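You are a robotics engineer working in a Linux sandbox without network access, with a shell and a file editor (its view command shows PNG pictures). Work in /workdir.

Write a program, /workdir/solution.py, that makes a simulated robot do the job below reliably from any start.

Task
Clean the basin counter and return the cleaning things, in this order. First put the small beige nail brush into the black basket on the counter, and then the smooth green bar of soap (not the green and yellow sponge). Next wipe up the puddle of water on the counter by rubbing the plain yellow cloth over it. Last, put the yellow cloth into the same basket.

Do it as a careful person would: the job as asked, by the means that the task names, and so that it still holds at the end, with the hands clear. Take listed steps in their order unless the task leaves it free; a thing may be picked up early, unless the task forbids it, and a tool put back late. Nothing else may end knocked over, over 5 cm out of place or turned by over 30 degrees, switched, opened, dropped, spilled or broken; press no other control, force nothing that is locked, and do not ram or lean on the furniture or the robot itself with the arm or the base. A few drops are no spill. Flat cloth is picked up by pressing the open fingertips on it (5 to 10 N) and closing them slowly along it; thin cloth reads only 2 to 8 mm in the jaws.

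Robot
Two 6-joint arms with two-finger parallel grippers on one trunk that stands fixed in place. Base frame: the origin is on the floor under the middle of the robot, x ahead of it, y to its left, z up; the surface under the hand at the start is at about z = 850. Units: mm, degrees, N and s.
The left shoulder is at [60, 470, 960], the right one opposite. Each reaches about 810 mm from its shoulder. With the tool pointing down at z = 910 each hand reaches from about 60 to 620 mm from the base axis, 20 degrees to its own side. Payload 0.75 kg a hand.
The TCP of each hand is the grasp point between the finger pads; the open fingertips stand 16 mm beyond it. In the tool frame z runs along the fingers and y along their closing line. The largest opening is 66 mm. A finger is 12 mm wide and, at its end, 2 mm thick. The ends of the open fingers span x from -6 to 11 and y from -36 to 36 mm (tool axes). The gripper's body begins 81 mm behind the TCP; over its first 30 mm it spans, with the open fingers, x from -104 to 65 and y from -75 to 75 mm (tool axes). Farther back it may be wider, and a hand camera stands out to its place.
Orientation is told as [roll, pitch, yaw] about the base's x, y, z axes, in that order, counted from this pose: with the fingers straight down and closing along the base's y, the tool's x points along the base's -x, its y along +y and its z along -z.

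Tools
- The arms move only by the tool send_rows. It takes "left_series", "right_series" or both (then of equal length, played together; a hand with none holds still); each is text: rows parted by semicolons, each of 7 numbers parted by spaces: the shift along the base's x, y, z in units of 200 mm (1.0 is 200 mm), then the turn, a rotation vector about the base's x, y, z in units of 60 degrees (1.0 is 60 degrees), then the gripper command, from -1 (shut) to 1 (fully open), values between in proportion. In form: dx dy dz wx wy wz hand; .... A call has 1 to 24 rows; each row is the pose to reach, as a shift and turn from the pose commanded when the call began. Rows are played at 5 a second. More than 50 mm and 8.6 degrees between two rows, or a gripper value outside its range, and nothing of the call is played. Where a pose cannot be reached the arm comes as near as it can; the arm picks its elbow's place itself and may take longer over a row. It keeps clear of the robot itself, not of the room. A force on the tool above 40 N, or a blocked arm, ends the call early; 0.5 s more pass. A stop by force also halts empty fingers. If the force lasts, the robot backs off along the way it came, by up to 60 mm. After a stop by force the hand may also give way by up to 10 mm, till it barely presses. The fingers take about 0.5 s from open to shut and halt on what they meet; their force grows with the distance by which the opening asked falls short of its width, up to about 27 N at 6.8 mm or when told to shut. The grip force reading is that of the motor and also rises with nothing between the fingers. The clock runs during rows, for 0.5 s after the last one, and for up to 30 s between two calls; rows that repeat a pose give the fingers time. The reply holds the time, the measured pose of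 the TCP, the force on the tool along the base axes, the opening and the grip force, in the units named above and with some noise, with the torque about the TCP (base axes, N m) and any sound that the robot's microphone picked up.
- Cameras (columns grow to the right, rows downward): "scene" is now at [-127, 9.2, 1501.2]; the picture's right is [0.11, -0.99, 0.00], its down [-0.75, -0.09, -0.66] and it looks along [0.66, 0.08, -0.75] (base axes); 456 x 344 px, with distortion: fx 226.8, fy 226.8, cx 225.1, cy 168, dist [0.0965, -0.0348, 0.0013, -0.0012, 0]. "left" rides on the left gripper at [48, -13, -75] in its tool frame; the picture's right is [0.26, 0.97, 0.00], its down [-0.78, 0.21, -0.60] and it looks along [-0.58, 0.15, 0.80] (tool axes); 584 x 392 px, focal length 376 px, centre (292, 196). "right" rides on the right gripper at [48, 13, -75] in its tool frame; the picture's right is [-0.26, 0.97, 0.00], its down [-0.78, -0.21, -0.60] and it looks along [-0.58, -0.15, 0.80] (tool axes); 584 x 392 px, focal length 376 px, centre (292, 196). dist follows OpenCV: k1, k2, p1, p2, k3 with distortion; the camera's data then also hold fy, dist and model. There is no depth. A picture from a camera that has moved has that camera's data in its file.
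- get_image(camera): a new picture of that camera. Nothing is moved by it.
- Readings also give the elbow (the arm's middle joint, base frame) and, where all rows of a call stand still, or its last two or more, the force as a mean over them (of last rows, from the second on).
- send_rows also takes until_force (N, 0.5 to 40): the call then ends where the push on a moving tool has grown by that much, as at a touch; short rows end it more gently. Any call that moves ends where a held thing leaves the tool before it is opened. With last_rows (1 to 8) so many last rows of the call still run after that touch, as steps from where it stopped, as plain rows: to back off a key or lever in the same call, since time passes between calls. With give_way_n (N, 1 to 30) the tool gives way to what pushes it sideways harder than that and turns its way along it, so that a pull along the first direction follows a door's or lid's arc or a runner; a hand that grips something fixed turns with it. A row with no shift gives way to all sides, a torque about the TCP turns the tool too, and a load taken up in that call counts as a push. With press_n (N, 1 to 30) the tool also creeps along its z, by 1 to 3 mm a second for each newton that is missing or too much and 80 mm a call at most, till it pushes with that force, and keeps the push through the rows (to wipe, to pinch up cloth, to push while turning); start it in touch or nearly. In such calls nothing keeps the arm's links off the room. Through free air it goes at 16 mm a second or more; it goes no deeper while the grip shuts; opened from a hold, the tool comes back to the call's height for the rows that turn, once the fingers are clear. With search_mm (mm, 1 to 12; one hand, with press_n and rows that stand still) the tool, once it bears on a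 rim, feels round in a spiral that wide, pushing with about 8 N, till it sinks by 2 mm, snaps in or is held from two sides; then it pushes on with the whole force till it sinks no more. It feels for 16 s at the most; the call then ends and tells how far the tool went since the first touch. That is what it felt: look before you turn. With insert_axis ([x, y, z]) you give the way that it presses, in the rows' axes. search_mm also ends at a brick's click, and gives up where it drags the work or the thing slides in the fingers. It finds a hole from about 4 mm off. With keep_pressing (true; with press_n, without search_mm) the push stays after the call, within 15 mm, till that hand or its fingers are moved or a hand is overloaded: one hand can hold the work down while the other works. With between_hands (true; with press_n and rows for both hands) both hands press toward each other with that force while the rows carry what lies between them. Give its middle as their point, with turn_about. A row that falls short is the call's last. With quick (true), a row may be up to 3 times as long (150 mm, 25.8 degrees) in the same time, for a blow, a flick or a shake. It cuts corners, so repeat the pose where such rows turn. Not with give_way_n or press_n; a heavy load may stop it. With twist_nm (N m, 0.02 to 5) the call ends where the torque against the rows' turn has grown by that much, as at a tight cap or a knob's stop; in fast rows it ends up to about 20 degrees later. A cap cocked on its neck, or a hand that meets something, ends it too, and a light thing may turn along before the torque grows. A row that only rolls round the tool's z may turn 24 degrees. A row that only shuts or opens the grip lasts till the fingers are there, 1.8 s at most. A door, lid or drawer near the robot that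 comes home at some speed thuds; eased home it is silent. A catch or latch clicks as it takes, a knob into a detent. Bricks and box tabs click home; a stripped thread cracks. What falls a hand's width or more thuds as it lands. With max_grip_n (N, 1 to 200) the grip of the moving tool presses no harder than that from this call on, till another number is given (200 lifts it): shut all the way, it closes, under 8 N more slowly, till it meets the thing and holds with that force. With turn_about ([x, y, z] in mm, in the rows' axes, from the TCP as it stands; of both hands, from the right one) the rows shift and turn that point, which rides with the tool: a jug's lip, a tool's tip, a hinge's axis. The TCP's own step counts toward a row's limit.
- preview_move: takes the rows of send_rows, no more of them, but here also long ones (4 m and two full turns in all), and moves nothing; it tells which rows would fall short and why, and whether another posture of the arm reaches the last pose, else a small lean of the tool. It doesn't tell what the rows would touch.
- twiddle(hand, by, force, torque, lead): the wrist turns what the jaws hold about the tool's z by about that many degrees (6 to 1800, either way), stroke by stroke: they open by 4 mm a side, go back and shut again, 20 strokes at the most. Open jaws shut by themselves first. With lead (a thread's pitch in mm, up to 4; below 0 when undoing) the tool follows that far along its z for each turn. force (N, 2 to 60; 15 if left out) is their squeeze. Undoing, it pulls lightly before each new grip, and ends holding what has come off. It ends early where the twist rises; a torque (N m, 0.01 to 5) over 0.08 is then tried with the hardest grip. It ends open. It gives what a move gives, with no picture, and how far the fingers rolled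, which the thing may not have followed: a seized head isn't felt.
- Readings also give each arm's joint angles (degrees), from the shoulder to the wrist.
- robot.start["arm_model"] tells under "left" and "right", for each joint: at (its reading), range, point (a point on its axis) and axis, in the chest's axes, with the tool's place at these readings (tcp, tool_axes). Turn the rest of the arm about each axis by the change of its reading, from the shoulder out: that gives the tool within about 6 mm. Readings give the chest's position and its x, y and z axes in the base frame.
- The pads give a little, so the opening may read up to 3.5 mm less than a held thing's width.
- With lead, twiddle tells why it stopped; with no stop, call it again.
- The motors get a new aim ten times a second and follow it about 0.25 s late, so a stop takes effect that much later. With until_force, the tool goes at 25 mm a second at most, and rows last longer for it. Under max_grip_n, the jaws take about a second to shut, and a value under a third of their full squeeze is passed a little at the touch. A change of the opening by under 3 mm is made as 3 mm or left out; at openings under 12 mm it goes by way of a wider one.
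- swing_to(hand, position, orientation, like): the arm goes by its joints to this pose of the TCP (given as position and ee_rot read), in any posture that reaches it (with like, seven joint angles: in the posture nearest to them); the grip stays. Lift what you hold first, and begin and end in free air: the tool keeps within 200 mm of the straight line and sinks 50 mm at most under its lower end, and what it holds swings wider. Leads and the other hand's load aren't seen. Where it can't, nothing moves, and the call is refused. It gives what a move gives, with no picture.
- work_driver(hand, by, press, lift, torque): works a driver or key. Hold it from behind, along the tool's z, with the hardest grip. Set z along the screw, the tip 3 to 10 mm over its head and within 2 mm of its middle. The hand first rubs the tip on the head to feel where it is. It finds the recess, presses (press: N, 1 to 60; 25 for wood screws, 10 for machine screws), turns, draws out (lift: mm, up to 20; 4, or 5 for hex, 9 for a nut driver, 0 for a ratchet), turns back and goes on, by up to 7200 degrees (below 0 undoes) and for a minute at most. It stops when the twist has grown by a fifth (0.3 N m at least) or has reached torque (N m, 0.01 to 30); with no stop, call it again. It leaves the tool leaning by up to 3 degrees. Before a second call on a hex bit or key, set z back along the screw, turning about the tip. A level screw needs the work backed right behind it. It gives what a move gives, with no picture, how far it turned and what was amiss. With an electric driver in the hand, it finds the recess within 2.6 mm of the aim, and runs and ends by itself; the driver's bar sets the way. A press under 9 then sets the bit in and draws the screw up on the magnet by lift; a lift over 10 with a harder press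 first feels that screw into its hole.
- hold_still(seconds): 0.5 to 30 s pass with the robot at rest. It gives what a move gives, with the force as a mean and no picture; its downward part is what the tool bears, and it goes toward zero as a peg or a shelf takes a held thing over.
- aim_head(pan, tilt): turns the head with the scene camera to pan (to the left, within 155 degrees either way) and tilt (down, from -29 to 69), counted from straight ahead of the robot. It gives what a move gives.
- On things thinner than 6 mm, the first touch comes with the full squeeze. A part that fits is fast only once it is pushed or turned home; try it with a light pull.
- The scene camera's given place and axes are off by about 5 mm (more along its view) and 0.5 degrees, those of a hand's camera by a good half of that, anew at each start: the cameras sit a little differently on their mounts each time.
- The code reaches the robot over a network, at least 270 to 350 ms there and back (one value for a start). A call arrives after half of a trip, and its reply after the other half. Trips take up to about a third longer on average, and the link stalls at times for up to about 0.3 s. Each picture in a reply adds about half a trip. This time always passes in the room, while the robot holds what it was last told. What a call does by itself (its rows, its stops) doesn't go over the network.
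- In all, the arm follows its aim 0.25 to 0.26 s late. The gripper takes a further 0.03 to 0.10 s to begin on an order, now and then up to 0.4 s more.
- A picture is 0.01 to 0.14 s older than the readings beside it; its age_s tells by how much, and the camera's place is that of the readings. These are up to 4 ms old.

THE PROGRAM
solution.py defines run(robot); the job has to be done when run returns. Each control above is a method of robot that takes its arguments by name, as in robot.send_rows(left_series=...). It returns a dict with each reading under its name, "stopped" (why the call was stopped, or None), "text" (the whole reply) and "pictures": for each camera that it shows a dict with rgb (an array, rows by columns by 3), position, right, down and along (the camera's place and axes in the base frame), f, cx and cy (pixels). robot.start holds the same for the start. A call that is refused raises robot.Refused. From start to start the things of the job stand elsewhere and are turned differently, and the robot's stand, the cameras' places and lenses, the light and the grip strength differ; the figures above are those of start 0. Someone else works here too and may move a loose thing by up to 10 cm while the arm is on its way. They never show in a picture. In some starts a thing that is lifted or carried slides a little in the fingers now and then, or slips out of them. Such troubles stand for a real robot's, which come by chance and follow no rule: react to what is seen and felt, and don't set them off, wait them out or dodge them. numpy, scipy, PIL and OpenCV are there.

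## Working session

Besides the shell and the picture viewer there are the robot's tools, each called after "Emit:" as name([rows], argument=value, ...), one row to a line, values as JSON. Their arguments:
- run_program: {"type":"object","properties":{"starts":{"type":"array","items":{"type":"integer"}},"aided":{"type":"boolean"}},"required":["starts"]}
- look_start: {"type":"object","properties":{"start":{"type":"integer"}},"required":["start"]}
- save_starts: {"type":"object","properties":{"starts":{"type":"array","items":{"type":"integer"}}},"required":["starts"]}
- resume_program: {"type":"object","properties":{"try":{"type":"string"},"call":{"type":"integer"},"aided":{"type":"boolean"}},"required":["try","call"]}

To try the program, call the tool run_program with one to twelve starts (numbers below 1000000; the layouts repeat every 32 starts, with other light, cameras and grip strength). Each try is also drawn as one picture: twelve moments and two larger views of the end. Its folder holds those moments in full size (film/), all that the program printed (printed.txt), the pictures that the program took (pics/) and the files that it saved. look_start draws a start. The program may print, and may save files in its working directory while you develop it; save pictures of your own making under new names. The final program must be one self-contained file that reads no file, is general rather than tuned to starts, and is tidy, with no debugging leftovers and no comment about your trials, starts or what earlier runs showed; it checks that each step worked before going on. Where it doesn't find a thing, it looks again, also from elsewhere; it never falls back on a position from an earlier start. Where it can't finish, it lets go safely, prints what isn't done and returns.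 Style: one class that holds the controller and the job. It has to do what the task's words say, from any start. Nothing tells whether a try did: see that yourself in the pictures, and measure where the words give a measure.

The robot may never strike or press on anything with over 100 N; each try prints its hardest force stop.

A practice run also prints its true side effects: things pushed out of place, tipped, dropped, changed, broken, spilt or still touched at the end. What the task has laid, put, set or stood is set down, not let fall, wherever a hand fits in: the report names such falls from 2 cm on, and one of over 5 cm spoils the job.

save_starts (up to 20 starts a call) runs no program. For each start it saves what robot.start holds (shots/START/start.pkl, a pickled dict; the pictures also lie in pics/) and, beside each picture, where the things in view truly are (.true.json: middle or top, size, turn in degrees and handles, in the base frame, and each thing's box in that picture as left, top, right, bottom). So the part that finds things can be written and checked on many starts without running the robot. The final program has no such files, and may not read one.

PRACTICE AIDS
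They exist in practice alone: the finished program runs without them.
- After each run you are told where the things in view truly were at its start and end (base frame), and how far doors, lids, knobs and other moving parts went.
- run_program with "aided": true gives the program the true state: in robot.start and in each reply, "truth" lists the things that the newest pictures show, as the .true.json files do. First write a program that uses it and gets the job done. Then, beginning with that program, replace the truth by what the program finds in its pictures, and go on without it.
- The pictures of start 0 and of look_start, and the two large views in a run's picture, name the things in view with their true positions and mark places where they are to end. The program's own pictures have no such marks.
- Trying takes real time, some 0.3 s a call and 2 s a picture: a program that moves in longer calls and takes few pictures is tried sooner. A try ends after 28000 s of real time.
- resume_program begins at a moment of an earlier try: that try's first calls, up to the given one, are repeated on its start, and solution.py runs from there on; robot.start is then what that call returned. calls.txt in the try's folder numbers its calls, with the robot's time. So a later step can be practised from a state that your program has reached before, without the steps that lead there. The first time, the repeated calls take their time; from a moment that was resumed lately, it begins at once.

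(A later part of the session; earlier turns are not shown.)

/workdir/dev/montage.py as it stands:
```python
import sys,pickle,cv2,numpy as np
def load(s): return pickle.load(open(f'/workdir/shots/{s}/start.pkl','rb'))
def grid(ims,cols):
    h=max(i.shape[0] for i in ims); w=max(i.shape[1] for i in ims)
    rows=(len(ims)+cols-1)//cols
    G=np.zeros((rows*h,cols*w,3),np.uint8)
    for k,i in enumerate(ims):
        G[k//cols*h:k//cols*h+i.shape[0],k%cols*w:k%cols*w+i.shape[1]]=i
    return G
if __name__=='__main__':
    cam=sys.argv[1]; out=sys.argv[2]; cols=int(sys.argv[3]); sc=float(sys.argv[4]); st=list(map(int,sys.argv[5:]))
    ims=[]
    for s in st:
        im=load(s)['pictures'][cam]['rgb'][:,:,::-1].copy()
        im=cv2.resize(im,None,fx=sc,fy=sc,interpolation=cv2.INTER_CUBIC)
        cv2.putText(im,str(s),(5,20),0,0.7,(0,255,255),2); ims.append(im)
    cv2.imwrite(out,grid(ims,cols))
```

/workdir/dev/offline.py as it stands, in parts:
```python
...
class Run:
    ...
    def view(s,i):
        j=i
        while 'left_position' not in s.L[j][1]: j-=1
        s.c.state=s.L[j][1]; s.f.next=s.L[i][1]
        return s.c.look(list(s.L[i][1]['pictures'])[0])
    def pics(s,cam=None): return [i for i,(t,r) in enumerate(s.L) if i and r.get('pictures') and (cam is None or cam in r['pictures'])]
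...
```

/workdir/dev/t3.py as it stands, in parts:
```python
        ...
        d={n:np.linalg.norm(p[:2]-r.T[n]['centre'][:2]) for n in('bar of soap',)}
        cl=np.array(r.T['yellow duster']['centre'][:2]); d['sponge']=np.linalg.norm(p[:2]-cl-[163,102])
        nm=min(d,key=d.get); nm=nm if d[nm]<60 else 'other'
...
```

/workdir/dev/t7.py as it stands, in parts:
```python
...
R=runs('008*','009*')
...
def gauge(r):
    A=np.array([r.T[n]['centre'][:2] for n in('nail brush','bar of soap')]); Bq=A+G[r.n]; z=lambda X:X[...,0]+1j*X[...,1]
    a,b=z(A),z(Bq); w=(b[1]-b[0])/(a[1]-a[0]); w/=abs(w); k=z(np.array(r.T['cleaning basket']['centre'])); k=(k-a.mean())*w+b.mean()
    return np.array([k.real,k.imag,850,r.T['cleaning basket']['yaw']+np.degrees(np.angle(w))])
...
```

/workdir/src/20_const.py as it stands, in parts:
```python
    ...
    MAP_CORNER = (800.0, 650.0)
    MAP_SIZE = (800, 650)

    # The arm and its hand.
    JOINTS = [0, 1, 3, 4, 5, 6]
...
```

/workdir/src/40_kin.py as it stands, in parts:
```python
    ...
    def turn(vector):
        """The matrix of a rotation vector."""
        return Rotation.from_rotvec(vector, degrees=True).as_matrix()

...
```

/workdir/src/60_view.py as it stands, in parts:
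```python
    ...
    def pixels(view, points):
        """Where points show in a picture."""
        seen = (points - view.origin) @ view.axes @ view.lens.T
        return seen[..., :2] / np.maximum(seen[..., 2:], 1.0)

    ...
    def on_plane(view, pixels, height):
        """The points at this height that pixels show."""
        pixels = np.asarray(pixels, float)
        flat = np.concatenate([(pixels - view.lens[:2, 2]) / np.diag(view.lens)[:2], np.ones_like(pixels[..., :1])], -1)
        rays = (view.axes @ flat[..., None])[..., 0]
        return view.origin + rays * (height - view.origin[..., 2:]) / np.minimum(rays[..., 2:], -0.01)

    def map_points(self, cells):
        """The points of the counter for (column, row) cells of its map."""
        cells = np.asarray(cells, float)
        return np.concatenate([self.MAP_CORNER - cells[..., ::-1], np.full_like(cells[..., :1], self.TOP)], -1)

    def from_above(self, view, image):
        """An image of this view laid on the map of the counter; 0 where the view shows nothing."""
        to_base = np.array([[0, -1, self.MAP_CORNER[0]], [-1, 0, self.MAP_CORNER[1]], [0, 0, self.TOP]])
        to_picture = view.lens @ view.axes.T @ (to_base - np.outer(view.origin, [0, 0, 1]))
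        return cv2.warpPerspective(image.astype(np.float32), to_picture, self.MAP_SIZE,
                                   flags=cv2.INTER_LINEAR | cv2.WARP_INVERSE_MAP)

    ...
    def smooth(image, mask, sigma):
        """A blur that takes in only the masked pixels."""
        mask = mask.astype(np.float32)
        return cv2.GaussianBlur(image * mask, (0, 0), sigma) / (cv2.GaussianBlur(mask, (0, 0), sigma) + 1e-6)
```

View /workdir/dev/m1.png

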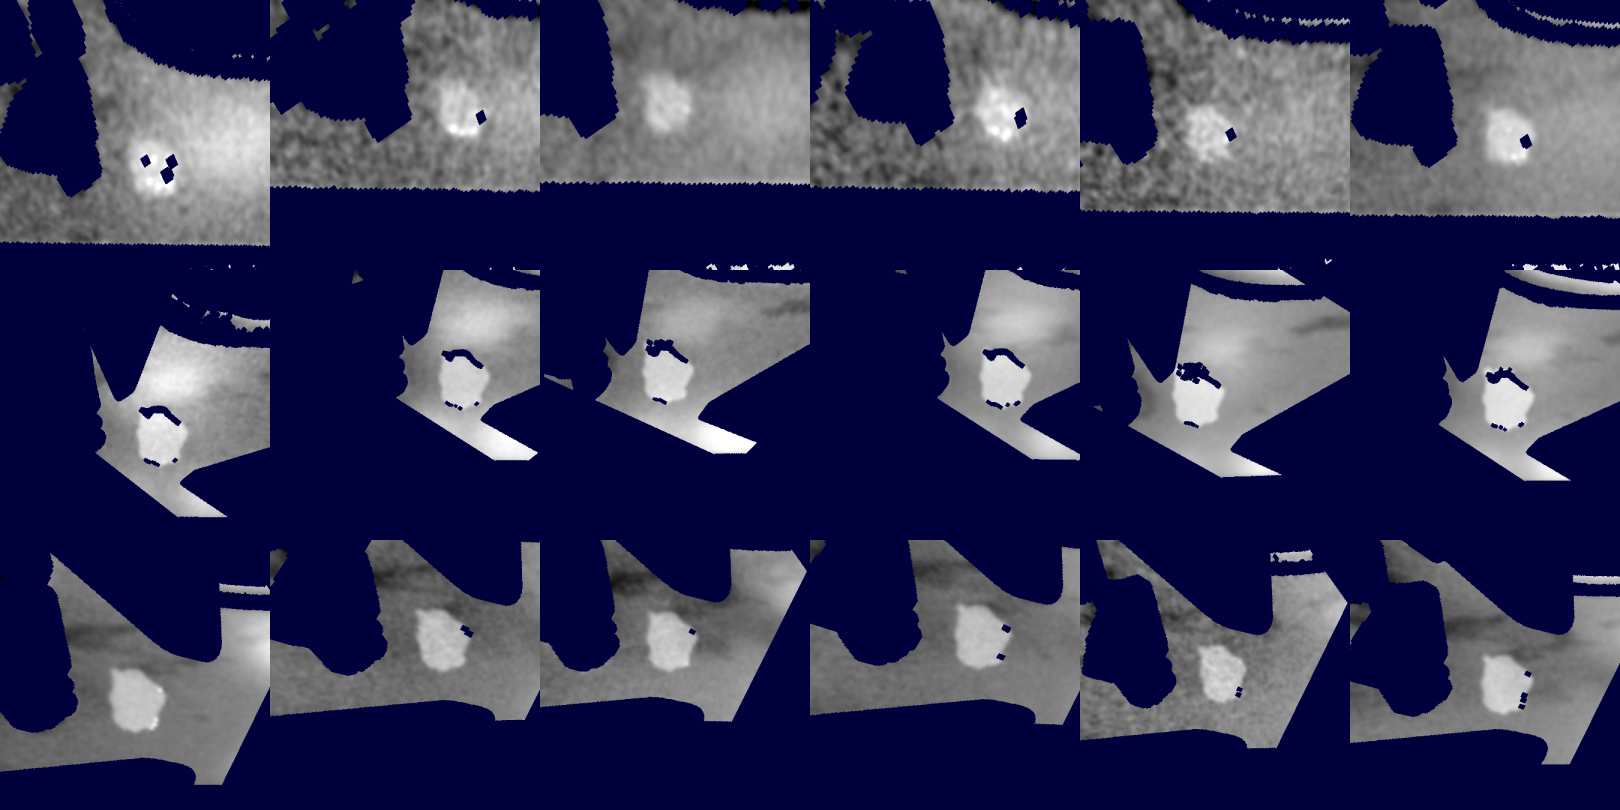

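```bash
cd /workdir && cat > src/80_find.py <<'EOF'

    # ------------------------------------------------------------------ things in pictures

    @staticmethod
    def rings(sections, arc=7):
        """Points round a body that is given by rounded rectangles: (half length, half width, radius, height)."""
        angles = np.radians(np.linspace(0, 90, arc) + np.arange(0, 360, 90)[:, None])
        corners = np.stack([np.cos(angles), np.sin(angles)], -1)
        sides = np.sign(corners[:, [1]])
        return np.concatenate([np.c_[(sides * (np.array([length, width]) - radius) + radius * corners).reshape(-1, 2),
                                     np.full(4 * arc, height)] for length, width, radius, height in sections])

    def placed(self, points, place):
        """The points of a body that stands at `place`: x, y and z of its foot, and its yaw."""
        return points @ self.turn([0, 0, place[3]]).T + place[:3]

    def in_basket(self, points, margin=0.0):
        """Whether points lie, seen from above, inside the basket's rim by this margin."""
        inside = (np.asarray(points)[..., :3] - self.basket[:3]) @ self.turn([0, 0, self.basket[3]])
        return np.all(np.abs(inside[..., :2]) < np.array(self.SHAPES["basket"][-1][:2]) - margin, axis=-1)

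    @staticmethod
    def morph(mask, operation, size):
        disc = cv2.getStructuringElement(cv2.MORPH_ELLIPSE, (size, size))
        return cv2.morphologyEx(mask.astype(np.uint8), operation, disc) > 0

    def coloured(self, view, kind):
        """The pixels that have the colour of this kind of thing."""
        red, blue, light = view.red, view.blue, view.light
        far = view.camera == "scene"
        if kind == "basket":
            mask = self.morph(view.free & (light < -0.95), cv2.MORPH_CLOSE, 3 if far else 9)
            return self.morph(mask, cv2.MORPH_OPEN, 3 if far else 21)
        if kind == "brush":
            mask = (red > 0.14) & (red < 0.45) & (blue < -0.45 * red) & (blue > -1.3 * red) & (light > -0.9)
        elif kind == "cloth":
            mask = (red > 0.06) & (red < 0.4) & (blue < -0.25) & (blue < -1.45 * red) & (light > -0.9)
        else:
            mask = (red < -0.1) & (blue < 0.05) & (light > -1.6)
        return self.morph(mask & view.free, cv2.MORPH_OPEN, 2 if far else 5)

    def sightings(self, view, kind):
        """The patches of a view that may be this thing, as (middle, mask), the likeliest first."""
        count, labels, boxes, middles = cv2.connectedComponentsWithStats(self.coloured(view, kind).astype(np.uint8))
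        found = []
        for label in range(1, count):
            middle = self.on_plane(view, middles[label], self.TOP + 22)
            ray = middle - view.origin
            size = boxes[label, 4] * (ray @ view.axes[:, 2]) ** 3 / np.linalg.norm(ray) / view.lens[0, 0] ** 2
            share = size / self.AREAS[kind]
            if not (0.2 < share < 2 and np.all((middle[:2] > self.WORKSPACE[0]) & (middle[:2] < self.WORKSPACE[1]))):
                continue
            mask = labels == label
            low, high = np.percentile(view.light[mask], [25, 90])
            dull_and_bluish = np.median((view.blue - view.red)[mask]) > 0.09 + 0.1 * min(high - low, 0.3)
            if not (kind == "soap" and dull_and_bluish) and high > -0.45:
                found.append((abs(np.log(share)) - high, middle, mask))
        return [sighting[1:] for sighting in sorted(found, key=lambda sighting: sighting[0])]

    def outline(self, view, region, ignored=False):
        """The pixels on a region's edge, save where it meets the picture's border, the robot or ignored pixels."""
        contours = cv2.findContours(region.astype(np.uint8), cv2.RETR_EXTERNAL, cv2.CHAIN_APPROX_NONE)[0]
        edge = np.concatenate([np.zeros((0, 1, 2), int), *contours])[:, 0]
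        unclear = cv2.dilate((ignored | ~view.free).astype(np.uint8), np.ones((9, 9)),
                             borderType=cv2.BORDER_CONSTANT, borderValue=1)
        return edge[unclear[edge[:, 1], edge[:, 0]] == 0].astype(float)

    def silhouette(self, view, body, place):
        """The corners of a convex body's picture."""
        corners = self.pixels(view, self.placed(body, place))
        return corners[cv2.convexHull(corners.astype(np.float32), returnPoints=False)[:, 0]]

    def edge_gaps(self, view, edge, body, place):
        """How far each edge pixel lies outside a convex body's picture, in mm at the body."""
        hull = self.silhouette(view, body, place)
        sides = np.roll(hull, -1, axis=0) - hull
        normals = sides[:, ::-1] * [1, -1] / (np.linalg.norm(sides, axis=1, keepdims=True) + 1e-9)
        gaps = (edge @ normals.T - (hull * normals).sum(axis=1)).max(axis=1) + 0.5
        return gaps * ((place[:3] - view.origin) @ view.axes[:, 2]) / view.lens[0, 0]

    def fit_outline(self, view, edge, body, starts, tolerance):
        """The place of a body that best explains an outline, and the share of the outline that it explains."""
        edge = edge[::len(edge) // 150 + 1]
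        fits = []
        for start in starts:
            free = np.delete(start, 2)
            for scale in (4 * tolerance, tolerance):
                fit = least_squares(lambda place: self.edge_gaps(view, edge, body, np.insert(place, 2, start[2])),
                                    free, loss="cauchy", f_scale=scale, max_nfev=25)
                free = fit.x
            fits.append((fit.cost, np.insert(free, 2, start[2]), np.mean(np.abs(fit.fun) < 2 * tolerance)))
        return min(fits, key=lambda fit: fit[0])[1:]

    def measure(self, view, kind):
        """The place of the brush or the soap in a picture of the left hand, or None."""
        for middle, mask in self.sightings(view, kind):
            edge = self.outline(view, mask, self.morph(self.coloured(view, "cloth"), cv2.MORPH_OPEN, 9))
            if len(edge) > 80:
                foot = self.TOP + self.BASKET_FLOOR * self.in_basket(middle)
                starts = [np.r_[middle[:2], foot, yaw] for yaw in (0, 45, 90, 135)]
                place, explained = self.fit_outline(view, edge, self.rings(self.SHAPES[kind]), starts, 1.0)
                self.note("measure", kind, place.round(1), round(explained, 2), len(edge))
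                if explained > 0.3 and np.linalg.norm(place[:2] - middle[:2]) < 45:
                    return place
        return None

    def guess_basket(self, view):
        """The place on the counter where the basket's shape covers the most black of a view."""
        votes = (2.0 * self.coloured(view, "basket") - 1) * view.free
        body = self.rings(self.SHAPES["basket"], arc=3)

        def blackness(place):
            hull = self.silhouette(view, body, place).round().astype(np.int32)
            return cv2.mean(votes, cv2.fillConvexPoly(np.zeros(votes.shape, np.uint8), hull, 1))[0] * cv2.contourArea(hull)
        (near, right), (far, left) = self.WORKSPACE
        best = max(map(np.array, product(np.arange(near + 80, far - 80, 40), np.arange(right + 80, left - 40, 40),
                                         [self.TOP], (0, 45, 90, 135))), key=blackness)
        return max(best + np.array(list(product((-20, 0, 20), (-20, 0, 20), [0], range(-30, 31, 10)))), key=blackness)

    def measure_basket(self, view, guess):
        """The basket's place from its outline in a view, or None."""
        body = self.rings(self.SHAPES["basket"])
        edge = self.outline(view, self.coloured(view, "basket"))
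        place, explained = guess, 0.0
        for reach in (70, 25):
            near = edge[np.abs(self.edge_gaps(view, edge, body, place)) < reach]
            if len(near) < 0.4 * view.lens[0, 0]:
                return None
            starts = [place + [0, 0, 0, turn] for turn in ((-15, 0, 15) if reach > 25 else (0,))]
            place, explained = self.fit_outline(view, near, body, starts, 4.0 if view.camera == "scene" else 2.5)
        self.note("basket", view.camera, place.round(1), round(explained, 2), len(near))
        return place if explained > 0.6 else None

    def water(self, view):
        """The map's cells that a view shows wet (bluer and darker than around), and those that it shows at all."""
        shown = self.from_above(view, self.morph(view.counter, cv2.MORPH_ERODE, 3 if view.camera == "scene" else 7)) > 0.99
        tint = self.from_above(view, view.blue - view.red - 0.18 * view.light)
        tint = self.smooth(tint, shown, 4.0 if view.camera == "scene" else 2.0)
        wet = np.zeros_like(shown)
        for level in (0.015, 0.025, 0.035):
            wet = shown & (tint - self.smooth(tint, shown & ~wet, 45) > level)
        return self.morph(wet, cv2.MORPH_OPEN, 5), shown

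    def puddle(self, view):
        """The counter's points under the largest puddle in a view, or None."""
        wet, shown = self.water(view)
        count, labels = cv2.connectedComponents(self.morph(wet, cv2.MORPH_CLOSE, 9).astype(np.uint8))
        for label in np.argsort(-np.bincount(labels.ravel(), minlength=count)[1:]) + 1:
            patch = labels == label
            around = self.morph(patch, cv2.MORPH_DILATE, 31) & ~patch
            if patch.sum() > 1500 and shown[around].mean() > 0.55:
                return self.map_points(np.argwhere(patch)[:, ::-1])
        return None
EOF
python - <<'EOF'
s=open('/workdir/src/20_const.py').read()
s=s.replace('''    # The arm and its hand.''','''    WORKSPACE = np.array([(150.0, -100.0), (770.0, 900.0)])

    # The things: their shapes as sections (half length, half width, corner radius, height; of the brush
    # only the wooden back), and how large they look in mm².
    SHAPES = {"brush": [(46.3, 17.1, 11.5, 34), (47.8, 18.6, 13, 31.7), (47.8, 18.6, 13, 17.8)],
              "soap": [(36, 20, 14, 0), (42.3, 26.3, 20.6, 6), (43.6, 27.6, 22, 15), (42.3, 26.3, 20.6, 24),
                       (36, 20, 14, 30)],
              "basket": [(135, 101, 45, 0), (164, 127, 63, 133), (162, 125, 61, 141)]}
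    AREAS = {"brush": 3300.0, "soap": 3600.0, "cloth": 15000.0}
    BASKET_FLOOR = 4.0

    # The arm and its hand.''').replace('''(800, 650)

    WORK''','''(800, 650)
    WORK''')
open('/workdir/src/20_const.py','w').write(s)
EOF
cat > dev/t9.py <<'EOF'
import sys,time; sys.path.insert(0,'/workdir/dev')
from offline import *
from t7 import gauge,R
np.set_printoptions(precision=0,suppress=True,linewidth=200)
N={'brush':'nail brush','soap':'bar of soap','cloth':'yellow duster'}
for r in R:
    c=r.c; g=gauge(r); d=lambda p:None if p is None else np.r_[(p-g)[:2],((p-g)[3]+90)%180-90].round().astype(int).tolist()
    t=time.time(); out=[]
    for i in (2,24):
        v=r.view(i); k=c.guess_basket(v); k2=c.measure_basket(v,k); out+=[d(k),d(k2)]
    c.basket=c.measure_basket(r.view(26),k if k2 is None else k2); out.append(d(c.basket))
    if c.basket is None: c.basket=g
    for kind in N: out.append([(m[:2]-r.T[N[kind]]['centre'][:2]).round().astype(int).tolist() for m,_ in c.sightings(v,kind)])
    W=np.array(r.T['yellow duster']['centre'])
    for i in (24,40,43):
        p=c.puddle(r.view(i)); out.append(None if p is None else ((p.mean(0)-W)[:2].round().astype(int).tolist(),len(p)))
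    print(r.n,round(time.time()-t,1),*[str(o).replace(' ','') for o in out])
EOF
python dev/t9.py
```

```text
1 1.0 [-25,5,4] [-25,0,1] [-25,5,4] [-26,1,2] [-1,0,0] [[-4,-6]] [[-15,-8]] [[-2,0]] ([-41,-148],5897) ([-33,-157],5439) ([-49,-139],6201)
9 1.0 [-9,6,-3] [-3,7,0] [-9,6,-3] [-3,7,1] [-1,0,0] [[1,0]] [[-6,-6],[29,137]] [[-3,6]] ([-42,-144],5640) ([-47,-152],5383) ([-32,-178],5495)
0 1.0 [-19,-12,0] [-13,-9,0] [-19,-12,0] [-15,-8,1] [-1,2,-1] [[-5,-7]] [[-17,-11]] [[-5,0]] ([-43,-149],5752) ([-39,-149],5471) ([-57,-145],6203)
2 1.0 [18,9,-2] [11,4,0] [18,9,-2] [11,5,0] [-1,1,-1] [[12,0]] [[-1,-6]] [[9,7]] ([-35,-139],5290) ([-46,-147],5434) ([-29,-127],6942)
3 1.0 [-7,3,0] [-6,-4,-2] [-7,3,0] [-5,-3,0] [-1,0,-1] [[-1,0]] [[-18,-1],[-42,118]] [[-5,10]] ([-44,-138],5376) ([-41,-145],5354) ([-38,-154],6292)
4 1.0 [4,0,0] [-6,1,0] [4,0,0] [-6,0,0] [-1,0,-1] [[-1,-4]] [[-13,-12],[-24,119]] [[-3,-1]] ([-39,-149],6022) ([-44,-148],5426) ([-36,-154],6238)
5 1.0 [-1,-9,2] [-9,-16,-1] [-1,-9,2] [-9,-16,-2] [-3,-2,-1] [[-6,-11]] [[-20,-16]] [[-9,-6]] ([-47,-154],5699) ([-39,-143],5448) ([-26,-146],6527)
6 1.0 [-10,-3,-2] [-4,5,1] [-10,-3,-2] [-4,3,0] [-1,0,-1] [[-1,-3]] [[-14,-3]] [[-1,7]] ([-45,-137],5052) ([-48,-155],5452) ([-35,-114],7566)
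7 1.1 [58,-2,-88] [57,-9,-84] [58,-2,-88] None None [[4,-12],[-159,-71]] [[-3,-21]] [[4,-8]] ([-36,-157],6217) ([-42,-144],5412) ([-42,-156],5934)
13 1.0 [-10,-3,0] [-20,-14,0] [-10,-3,10] [-19,-8,5] [-2,0,1] [[-14,-19],[-277,143]] [[-33,-22],[-65,94]] [[-18,-9]] ([-53,-153],5535) ([-51,-160],5429) ([-29,-121],7378)
16 1.0 [-10,-3,74] None [-10,-3,74] None [2,1,-1] [[5,-8]] [[-10,-11]] [[0,-1]] ([-38,-149],5781) ([-33,-131],5530) ([-39,-173],5504)
20 1.0 [-28,-18,-3] [-24,-17,0] [-28,-18,7] [-23,-17,2] [-1,-1,0] [[-18,-13]] [[-30,-13]] [[-14,-4]] ([-53,-151],5179) ([-45,-150],5496) ([-51,-153],6206)
24 1.0 [-7,4,-2] [-8,-4,0] [-7,4,-2] [-8,-1,2] [-1,0,0] [[-6,-14]] [[-19,-18],[12,105]] [[-11,-6]] ([-49,-155],5561) ([-52,-160],5287) ([-33,-125],6903)
27 1.0 [-23,30,12] [-22,31,7] [-23,30,12] [-20,24,1] [-1,0,-1] [[-3,8]] [[-14,3],[-79,135]] [[-2,13]] ([-41,-136],5677) ([-40,-159],5484) ([-42,-150],6287)
```

```bash
cd /workdir && python - <<'EOF'
s=open('src/80_find.py').read()
a=s.index('    @staticmethod\n    def rings'); b=s.index('    def placed')
s=s[:a]+'''    @staticmethod
    def rings(sections, count=48):
        """Points round a body that is given by rounded rectangles: (half length, half width, radius, height)."""
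        angles = np.linspace(0, 2 * np.pi, count, endpoint=False)
        points = []
        for length, width, radius, height in sections:
            around = 1.45 * np.c_[length * np.cos(angles), width * np.sin(angles)]
            core = np.clip(around, (radius - length, radius - width), (length - radius, width - radius))
            outward = (around - core) / np.linalg.norm(around - core, axis=1, keepdims=True)
            points.append(np.c_[core + radius * outward, np.full(count, height)])
        return np.concatenate(points)

'''+s[b:]
a=s.index('            low, high = np.percentile'); b=s.index('        return [sighting[1:]')
s=s[:a]+'''            light = np.percentile(view.light[mask], 90)
            mottle = np.ptp(np.percentile(view.red[mask], [15, 85]))
            sponge = kind == "soap" and np.median((view.blue - view.red)[mask]) - 0.3 * mottle > 0.05
            if light > -0.45 and not sponge:
                found.append((abs(np.log(share)) - light, middle, mask))
'''+s[b:]
a=s.index('    def guess_basket'); b=s.index('    def measure_basket')
s=s[:a]+'''    def guess_basket(self, view):
        """The place on the counter where the basket's shape covers the most black of a view."""
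        votes = (2.0 * self.coloured(view, "basket") - 1) * view.free
        body = self.rings(self.SHAPES["basket"], 24)

        def blackness(place):
            hull = self.silhouette(view, body, place).round().astype(np.int32)
            covered = cv2.fillConvexPoly(np.zeros(votes.shape, np.uint8), hull, 1)
            return cv2.mean(votes, covered)[0] * cv2.countNonZero(covered)
        (near, right), (far, left) = self.WORKSPACE
        spots = list(product(np.arange(near + 80, far - 80, 40), np.arange(right + 80, left - 40, 40)))
        rough = [max((np.array([x, y, self.TOP, yaw]) for x, y in spots), key=blackness) for yaw in (0, 45, 90, 135)]
        nearby = np.array(list(product((-20, 0, 20), (-20, 0, 20), [0], (-20, -10, 0, 10, 20))))
        return max((place + step for place in rough for step in nearby), key=blackness)

'''+s[b:]
s=s.replace('def measure_basket(self, view, guess):','def measure_basket(self, view):').replace('place, explained = guess, 0.0','place, explained = self.guess_basket(view), 0.0').replace('for reach in (70, 25):','for reach in (45, 20):').replace('if reach > 25','if reach > 20').replace('''body, starts, 4.0 if view.camera == "scene" else 2.5)''','body, starts, 2.5)').replace('if len(near) < 0.4 * view.lens[0, 0]:','if len(near) < 200:')
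open('src/80_find.py','w').write(s)
EOF
cat > dev/t9.py <<'EOF'
import sys,time; sys.path.insert(0,'/workdir/dev')
from offline import *
from t7 import gauge,R
np.set_printoptions(precision=0,suppress=True,linewidth=200)
N={'brush':'nail brush','soap':'bar of soap','cloth':'yellow duster'}
for r in R:
    c=r.c; g=gauge(r); d=lambda p:None if p is None else np.r_[(p-g)[:2],((p-g)[3]+90)%180-90].round().astype(int).tolist()
    t=time.time(); out=[]
    for i in (24,26): out+=[d(c.guess_basket(r.view(i)))]
    c.basket=c.measure_basket(r.view(26)); out.append(d(c.basket))
    if c.basket is None: c.basket=g
    bad=[];miss=0
    for i in r.pics():
        v=r.view(i)
        for kind in N:
            S=c.sightings(v,kind)
            for k,(m,_) in enumerate(S):
                if np.linalg.norm(m[:2]-r.T[N[kind]]['centre'][:2])>(110 if kind=='cloth' else 70) and v.camera!='right': bad.append((i,kind,k,m[:2].round().astype(int).tolist()))
            if not S and (v.camera=='scene' or (i,kind) in((32,'brush'),(34,'soap'),(36,'soap'),(38,'cloth'))): bad.append((i,kind,'MISS'))
    print(r.n,round(time.time()-t,1),*[str(o).replace(' ','').replace("'",'') for o in out+[bad]])
print(R[0].c.arms['left'].limits)
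EOF
python dev/t9.py
```

```text
1 0.7 [-25,5,4] [-5,5,4] [-1,0,0] [(26,cloth,0,[189,818])]
9 0.7 [-9,6,-3] [31,26,87] None [(2,soap,1,[634,374]),(10,brush,1,[242,-10]),(20,cloth,1,[248,494]),(24,soap,1,[635,374]),(26,cloth,0,[316,866]),(27,soap,1,[635,374]),(29,soap,1,[635,374]),(44,soap,1,[634,374])]
0 0.7 [-19,-12,-5] [1,8,0] [-1,2,-1] [(20,cloth,1,[240,500]),(26,cloth,0,[190,813])]
2 0.7 [18,9,-2] [-2,-11,-2] [-1,1,-1] [(2,soap,1,[543,374]),(24,soap,1,[544,374]),(26,cloth,0,[183,819]),(27,soap,1,[544,375]),(29,soap,1,[544,374]),(44,soap,1,[545,375])]
3 0.7 [-7,3,0] [-7,3,0] [-1,0,-1] [(2,soap,1,[579,376]),(20,cloth,1,[228,532]),(24,soap,1,[578,376]),(26,cloth,0,[311,881]),(27,soap,1,[578,376]),(29,soap,1,[579,377]),(32,brush,1,[224,485]),(44,brush,1,[179,363]),(44,soap,1,[578,374])]
4 0.7 [4,0,0] [4,0,0] [-1,0,-1] [(2,soap,1,[637,421]),(20,cloth,1,[249,493]),(24,soap,1,[637,421]),(26,cloth,0,[248,890]),(27,soap,1,[636,420]),(29,soap,1,[636,420]),(44,soap,1,[640,411])]
5 0.7 [-1,-9,2] [-1,-9,-8] [-3,-2,-1] [(2,soap,1,[629,414]),(24,soap,1,[629,414]),(26,cloth,0,[228,880]),(27,soap,1,[630,414]),(29,soap,1,[631,414]),(44,soap,1,[632,404])]
6 0.7 [-10,-3,-2] [-10,-3,-2] [-1,0,-1] [(26,cloth,0,[189,852])]
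7 0.7 [58,-2,-88] [-2,-2,2] [-2,-4,0] [(2,brush,1,[205,626]),(2,brush,2,[187,388]),(2,soap,1,[593,412]),(20,cloth,1,[231,504]),(24,brush,1,[186,382]),(24,soap,1,[593,411]),(27,brush,1,[185,390]),(27,brush,2,[204,600]),(27,soap,1,[594,412]),(29,brush,1,[203,605]),(29,soap,1,[594,411]),(44,brush,1,[186,385]),(44,brush,2,[203,600]),(44,soap,1,[594,396])]
13 0.7 [-10,-3,10] [-10,-3,0] [-2,0,1] [(2,soap,1,[617,303]),(10,brush,0,[223,-11]),(20,cloth,1,[255,494]),(22,brush,1,[270,457]),(22,brush,2,[248,416]),(24,brush,1,[233,535]),(24,soap,1,[618,302]),(26,cloth,0,[278,826]),(27,soap,1,[616,302]),(29,soap,1,[617,303]),(44,brush,1,[227,517]),(44,soap,1,[618,303])]
16 0.7 [10,-23,-6] [10,-3,-6] [2,1,-1] [(2,soap,1,[586,418]),(20,cloth,1,[230,557]),(29,soap,1,[587,418])]
20 0.7 [-28,-18,-3] [-8,2,-3] [-1,-1,0] [(26,cloth,0,[166,821])]
24 0.7 [-7,4,-2] [-7,4,-2] [-1,0,0] [(2,soap,1,[625,307]),(2,cloth,1,[750,871]),(10,brush,1,[229,-11]),(20,cloth,1,[245,463]),(24,soap,1,[626,308]),(26,brush,1,[349,881]),(26,cloth,1,[307,831]),(27,brush,1,[194,519]),(27,soap,1,[626,308]),(29,soap,1,[626,308]),(44,soap,1,[626,307])]
27 0.7 [-23,30,12] [-3,-10,-3] [-1,0,-1] [(2,soap,1,[532,382]),(24,soap,1,[532,383]),(26,cloth,0,[228,858]),(27,soap,1,[533,382]),(29,soap,1,[531,382]),(44,soap,1,[531,382])]
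[[-175.  175.]
 [-104.   70.]
 [   2.  178.]
 [-175.  175.]
 [-105.  126.]
 [-175.  175.]]
```

```bash
cd /workdir && python - <<'EOF'
s=open('src/80_find.py').read()
s=s.replace('cv2.MORPH_OPEN, 2 if far else 5)','cv2.MORPH_OPEN, 3 if far else 5)')
a=s.index('    def sightings'); b=s.index('    def outline')
s=s[:a]+'''    def sightings(self, view, kind):
        """The patches on the counter or in the basket that may be this thing, as (middle, mask), likeliest first."""
        count, labels, boxes, middles = cv2.connectedComponentsWithStats(self.coloured(view, kind).astype(np.uint8))
        far = view.camera == "scene"
        found = []
        for label in range(1, count):
            middle = self.on_plane(view, middles[label], self.TOP + 22)
            ray = middle - view.origin
            size = boxes[label, 4] * (ray @ view.axes[:, 2]) ** 3 / np.linalg.norm(ray) / view.lens[0, 0] ** 2
            share = size / self.AREAS[kind]
            if not (0.2 < share < 2 and np.all((middle[:2] > self.WORKSPACE[0]) & (middle[:2] < self.WORKSPACE[1]))):
                continue
            mask = labels == label
            around = self.morph(mask, cv2.MORPH_DILATE, 11 if far else 51) & ~mask & view.free
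            supported = view.counter[around].sum() > 0.3 * around.sum() or self.in_basket(middle)
            light = np.percentile(view.light[mask], 90)
            sponge = kind == "soap" and np.median((view.blue - view.red)[mask]) > (0.085 if far else 0.105)
            if supported and light > -0.45 and not sponge:
                found.append((abs(np.log(share)) - light, middle, mask))
        return [sighting[1:] for sighting in sorted(found, key=lambda sighting: sighting[0])]

'''+s[b:]
s=s.replace('''        """Whether points lie, seen from above, inside the basket's rim by this margin."""
''','''        """Whether points lie, seen from above, inside the basket's rim by this margin."""
        if self.basket is None:
            return False
''')
a=s.index('    def guess_basket'); b=s.index('    def water')
s=s[:a]+'''    def guess_basket(self, view):
        """For each of four yaws, the place where the basket's shape covers the most black of a view; the best first."""
        votes = (2.0 * self.coloured(view, "basket") - 1) * view.free
        body = self.rings(self.SHAPES["basket"], 24)

        def blackness(place):
            hull = self.silhouette(view, body, place).round().astype(np.int32)
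            covered = cv2.fillConvexPoly(np.zeros(votes.shape, np.uint8), hull, 1)
            return cv2.mean(votes, covered)[0] * cv2.countNonZero(covered)
        (near, right), (far, left) = self.WORKSPACE
        spots = list(product(np.arange(near + 80, far - 80, 25), np.arange(right + 80, left - 40, 25)))
        guesses = [max((np.array([x, y, self.TOP, yaw]) for x, y in spots), key=blackness) for yaw in (0, 45, 90, 135)]
        return sorted(guesses, key=blackness, reverse=True)

    def measure_basket(self, view):
        """The basket's place from its outline in a picture of the left hand, or None."""
        body = self.rings(self.SHAPES["basket"])
        edge = self.outline(view, self.coloured(view, "basket"))
        fits = [(0.0, 0.0, None)]
        for place in self.guess_basket(view):
            for reach in (60, 35, 20):
                near = edge[np.abs(self.edge_gaps(view, edge, body, place)) < reach]
                if len(near) < 200:
                    break
                place, explained = self.fit_outline(view, near, body, [place], reach / 8)
            else:
                fits.append((explained * len(near), explained, place))
        self.note("basket", [(int(a), round(b, 2), c.round(1).tolist()) for a, b, c in fits[1:]])
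        _, explained, place = max(fits, key=lambda fit: fit[0])
        return place if explained > 0.6 else None

'''+s[b:]
open('src/80_find.py','w').write(s)
s=open('dev/t9.py').read()
s=s.replace("for i in (24,26): out+=[d(c.guess_basket(r.view(i)))]","c.verbose=r.n in(9,7,0); out+=[d(c.guess_basket(r.view(24))[0])]").replace("print(R[0].c.arms['left'].limits)","")
open('dev/t9.py','w').write(s)
EOF
python dev/t9.py
```

```text
1 1.3 [-30,0,4] [-1,0,0] []
   # basket [(524, np.float64(0.92), [477.7, 614.1, 850.0, -7.2]), (167, np.float64(0.47), [508.2, 654.7, 850.0, 92.6]), (195, np.float64(0.4), [468.2, 630.2, 850.0, 138.5]), (126, np.float64(0.39), [513.1, 591.4, 850.0, 40.0])]
9 1.4 [1,16,7] [-1,0,0] []
   # basket [(553, np.float64(0.83), [428.1, 673.8, 850.0, 158.8]), (537, np.float64(0.81), [428.3, 674.0, 850.0, -21.2]), (212, np.float64(0.56), [476.7, 695.2, 850.0, 72.7]), (143, np.float64(0.37), [453.9, 655.0, 850.0, 40.5])]
0 1.4 [1,-17,20] [-1,2,-1] [(20,cloth,1,[240,500])]
2 1.4 [13,-1,-12] [-1,1,-1] []
3 1.3 [8,-2,10] [-1,0,-1] [(20,cloth,1,[228,532]),(32,brush,1,[224,485])]
4 1.3 [-6,15,25] [-1,0,-1] [(2,soap,1,[642,428]),(24,soap,1,[642,428]),(27,soap,1,[641,427]),(29,soap,1,[641,427]),(44,soap,1,[646,417])]
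5 1.3 [-16,-14,2] [-3,-2,-1] []
6 1.4 [-15,-3,-12] [-1,0,-1] []
   # basket [(446, np.float64(0.82), [369.6, 717.4, 850.0, 77.6]), (198, np.float64(0.4), [401.5, 723.5, 850.0, 54.6]), (446, np.float64(0.82), [369.6, 717.4, 850.0, 77.6]), (194, np.float64(0.43), [378.4, 725.7, 850.0, 126.6])]
7 1.4 [58,8,-78] [-2,-4,0] [(20,cloth,1,[231,504])]
13 1.4 [-5,-3,10] [-2,0,1] [(22,brush,1,[270,457]),(29,soap,1,[621,308])]
16 1.4 [0,-28,-6] [2,1,-1] [(20,cloth,1,[230,557])]
20 1.3 [-18,-3,-3] [-1,-1,0] []
24 1.4 [-7,-6,-2] [-1,0,0] [(2,cloth,1,[756,879]),(36,soap,1,[664,302])]
27 1.3 [-23,55,22] [-1,0,-1] [(2,soap,1,[536,387]),(29,soap,1,[535,388])]
```

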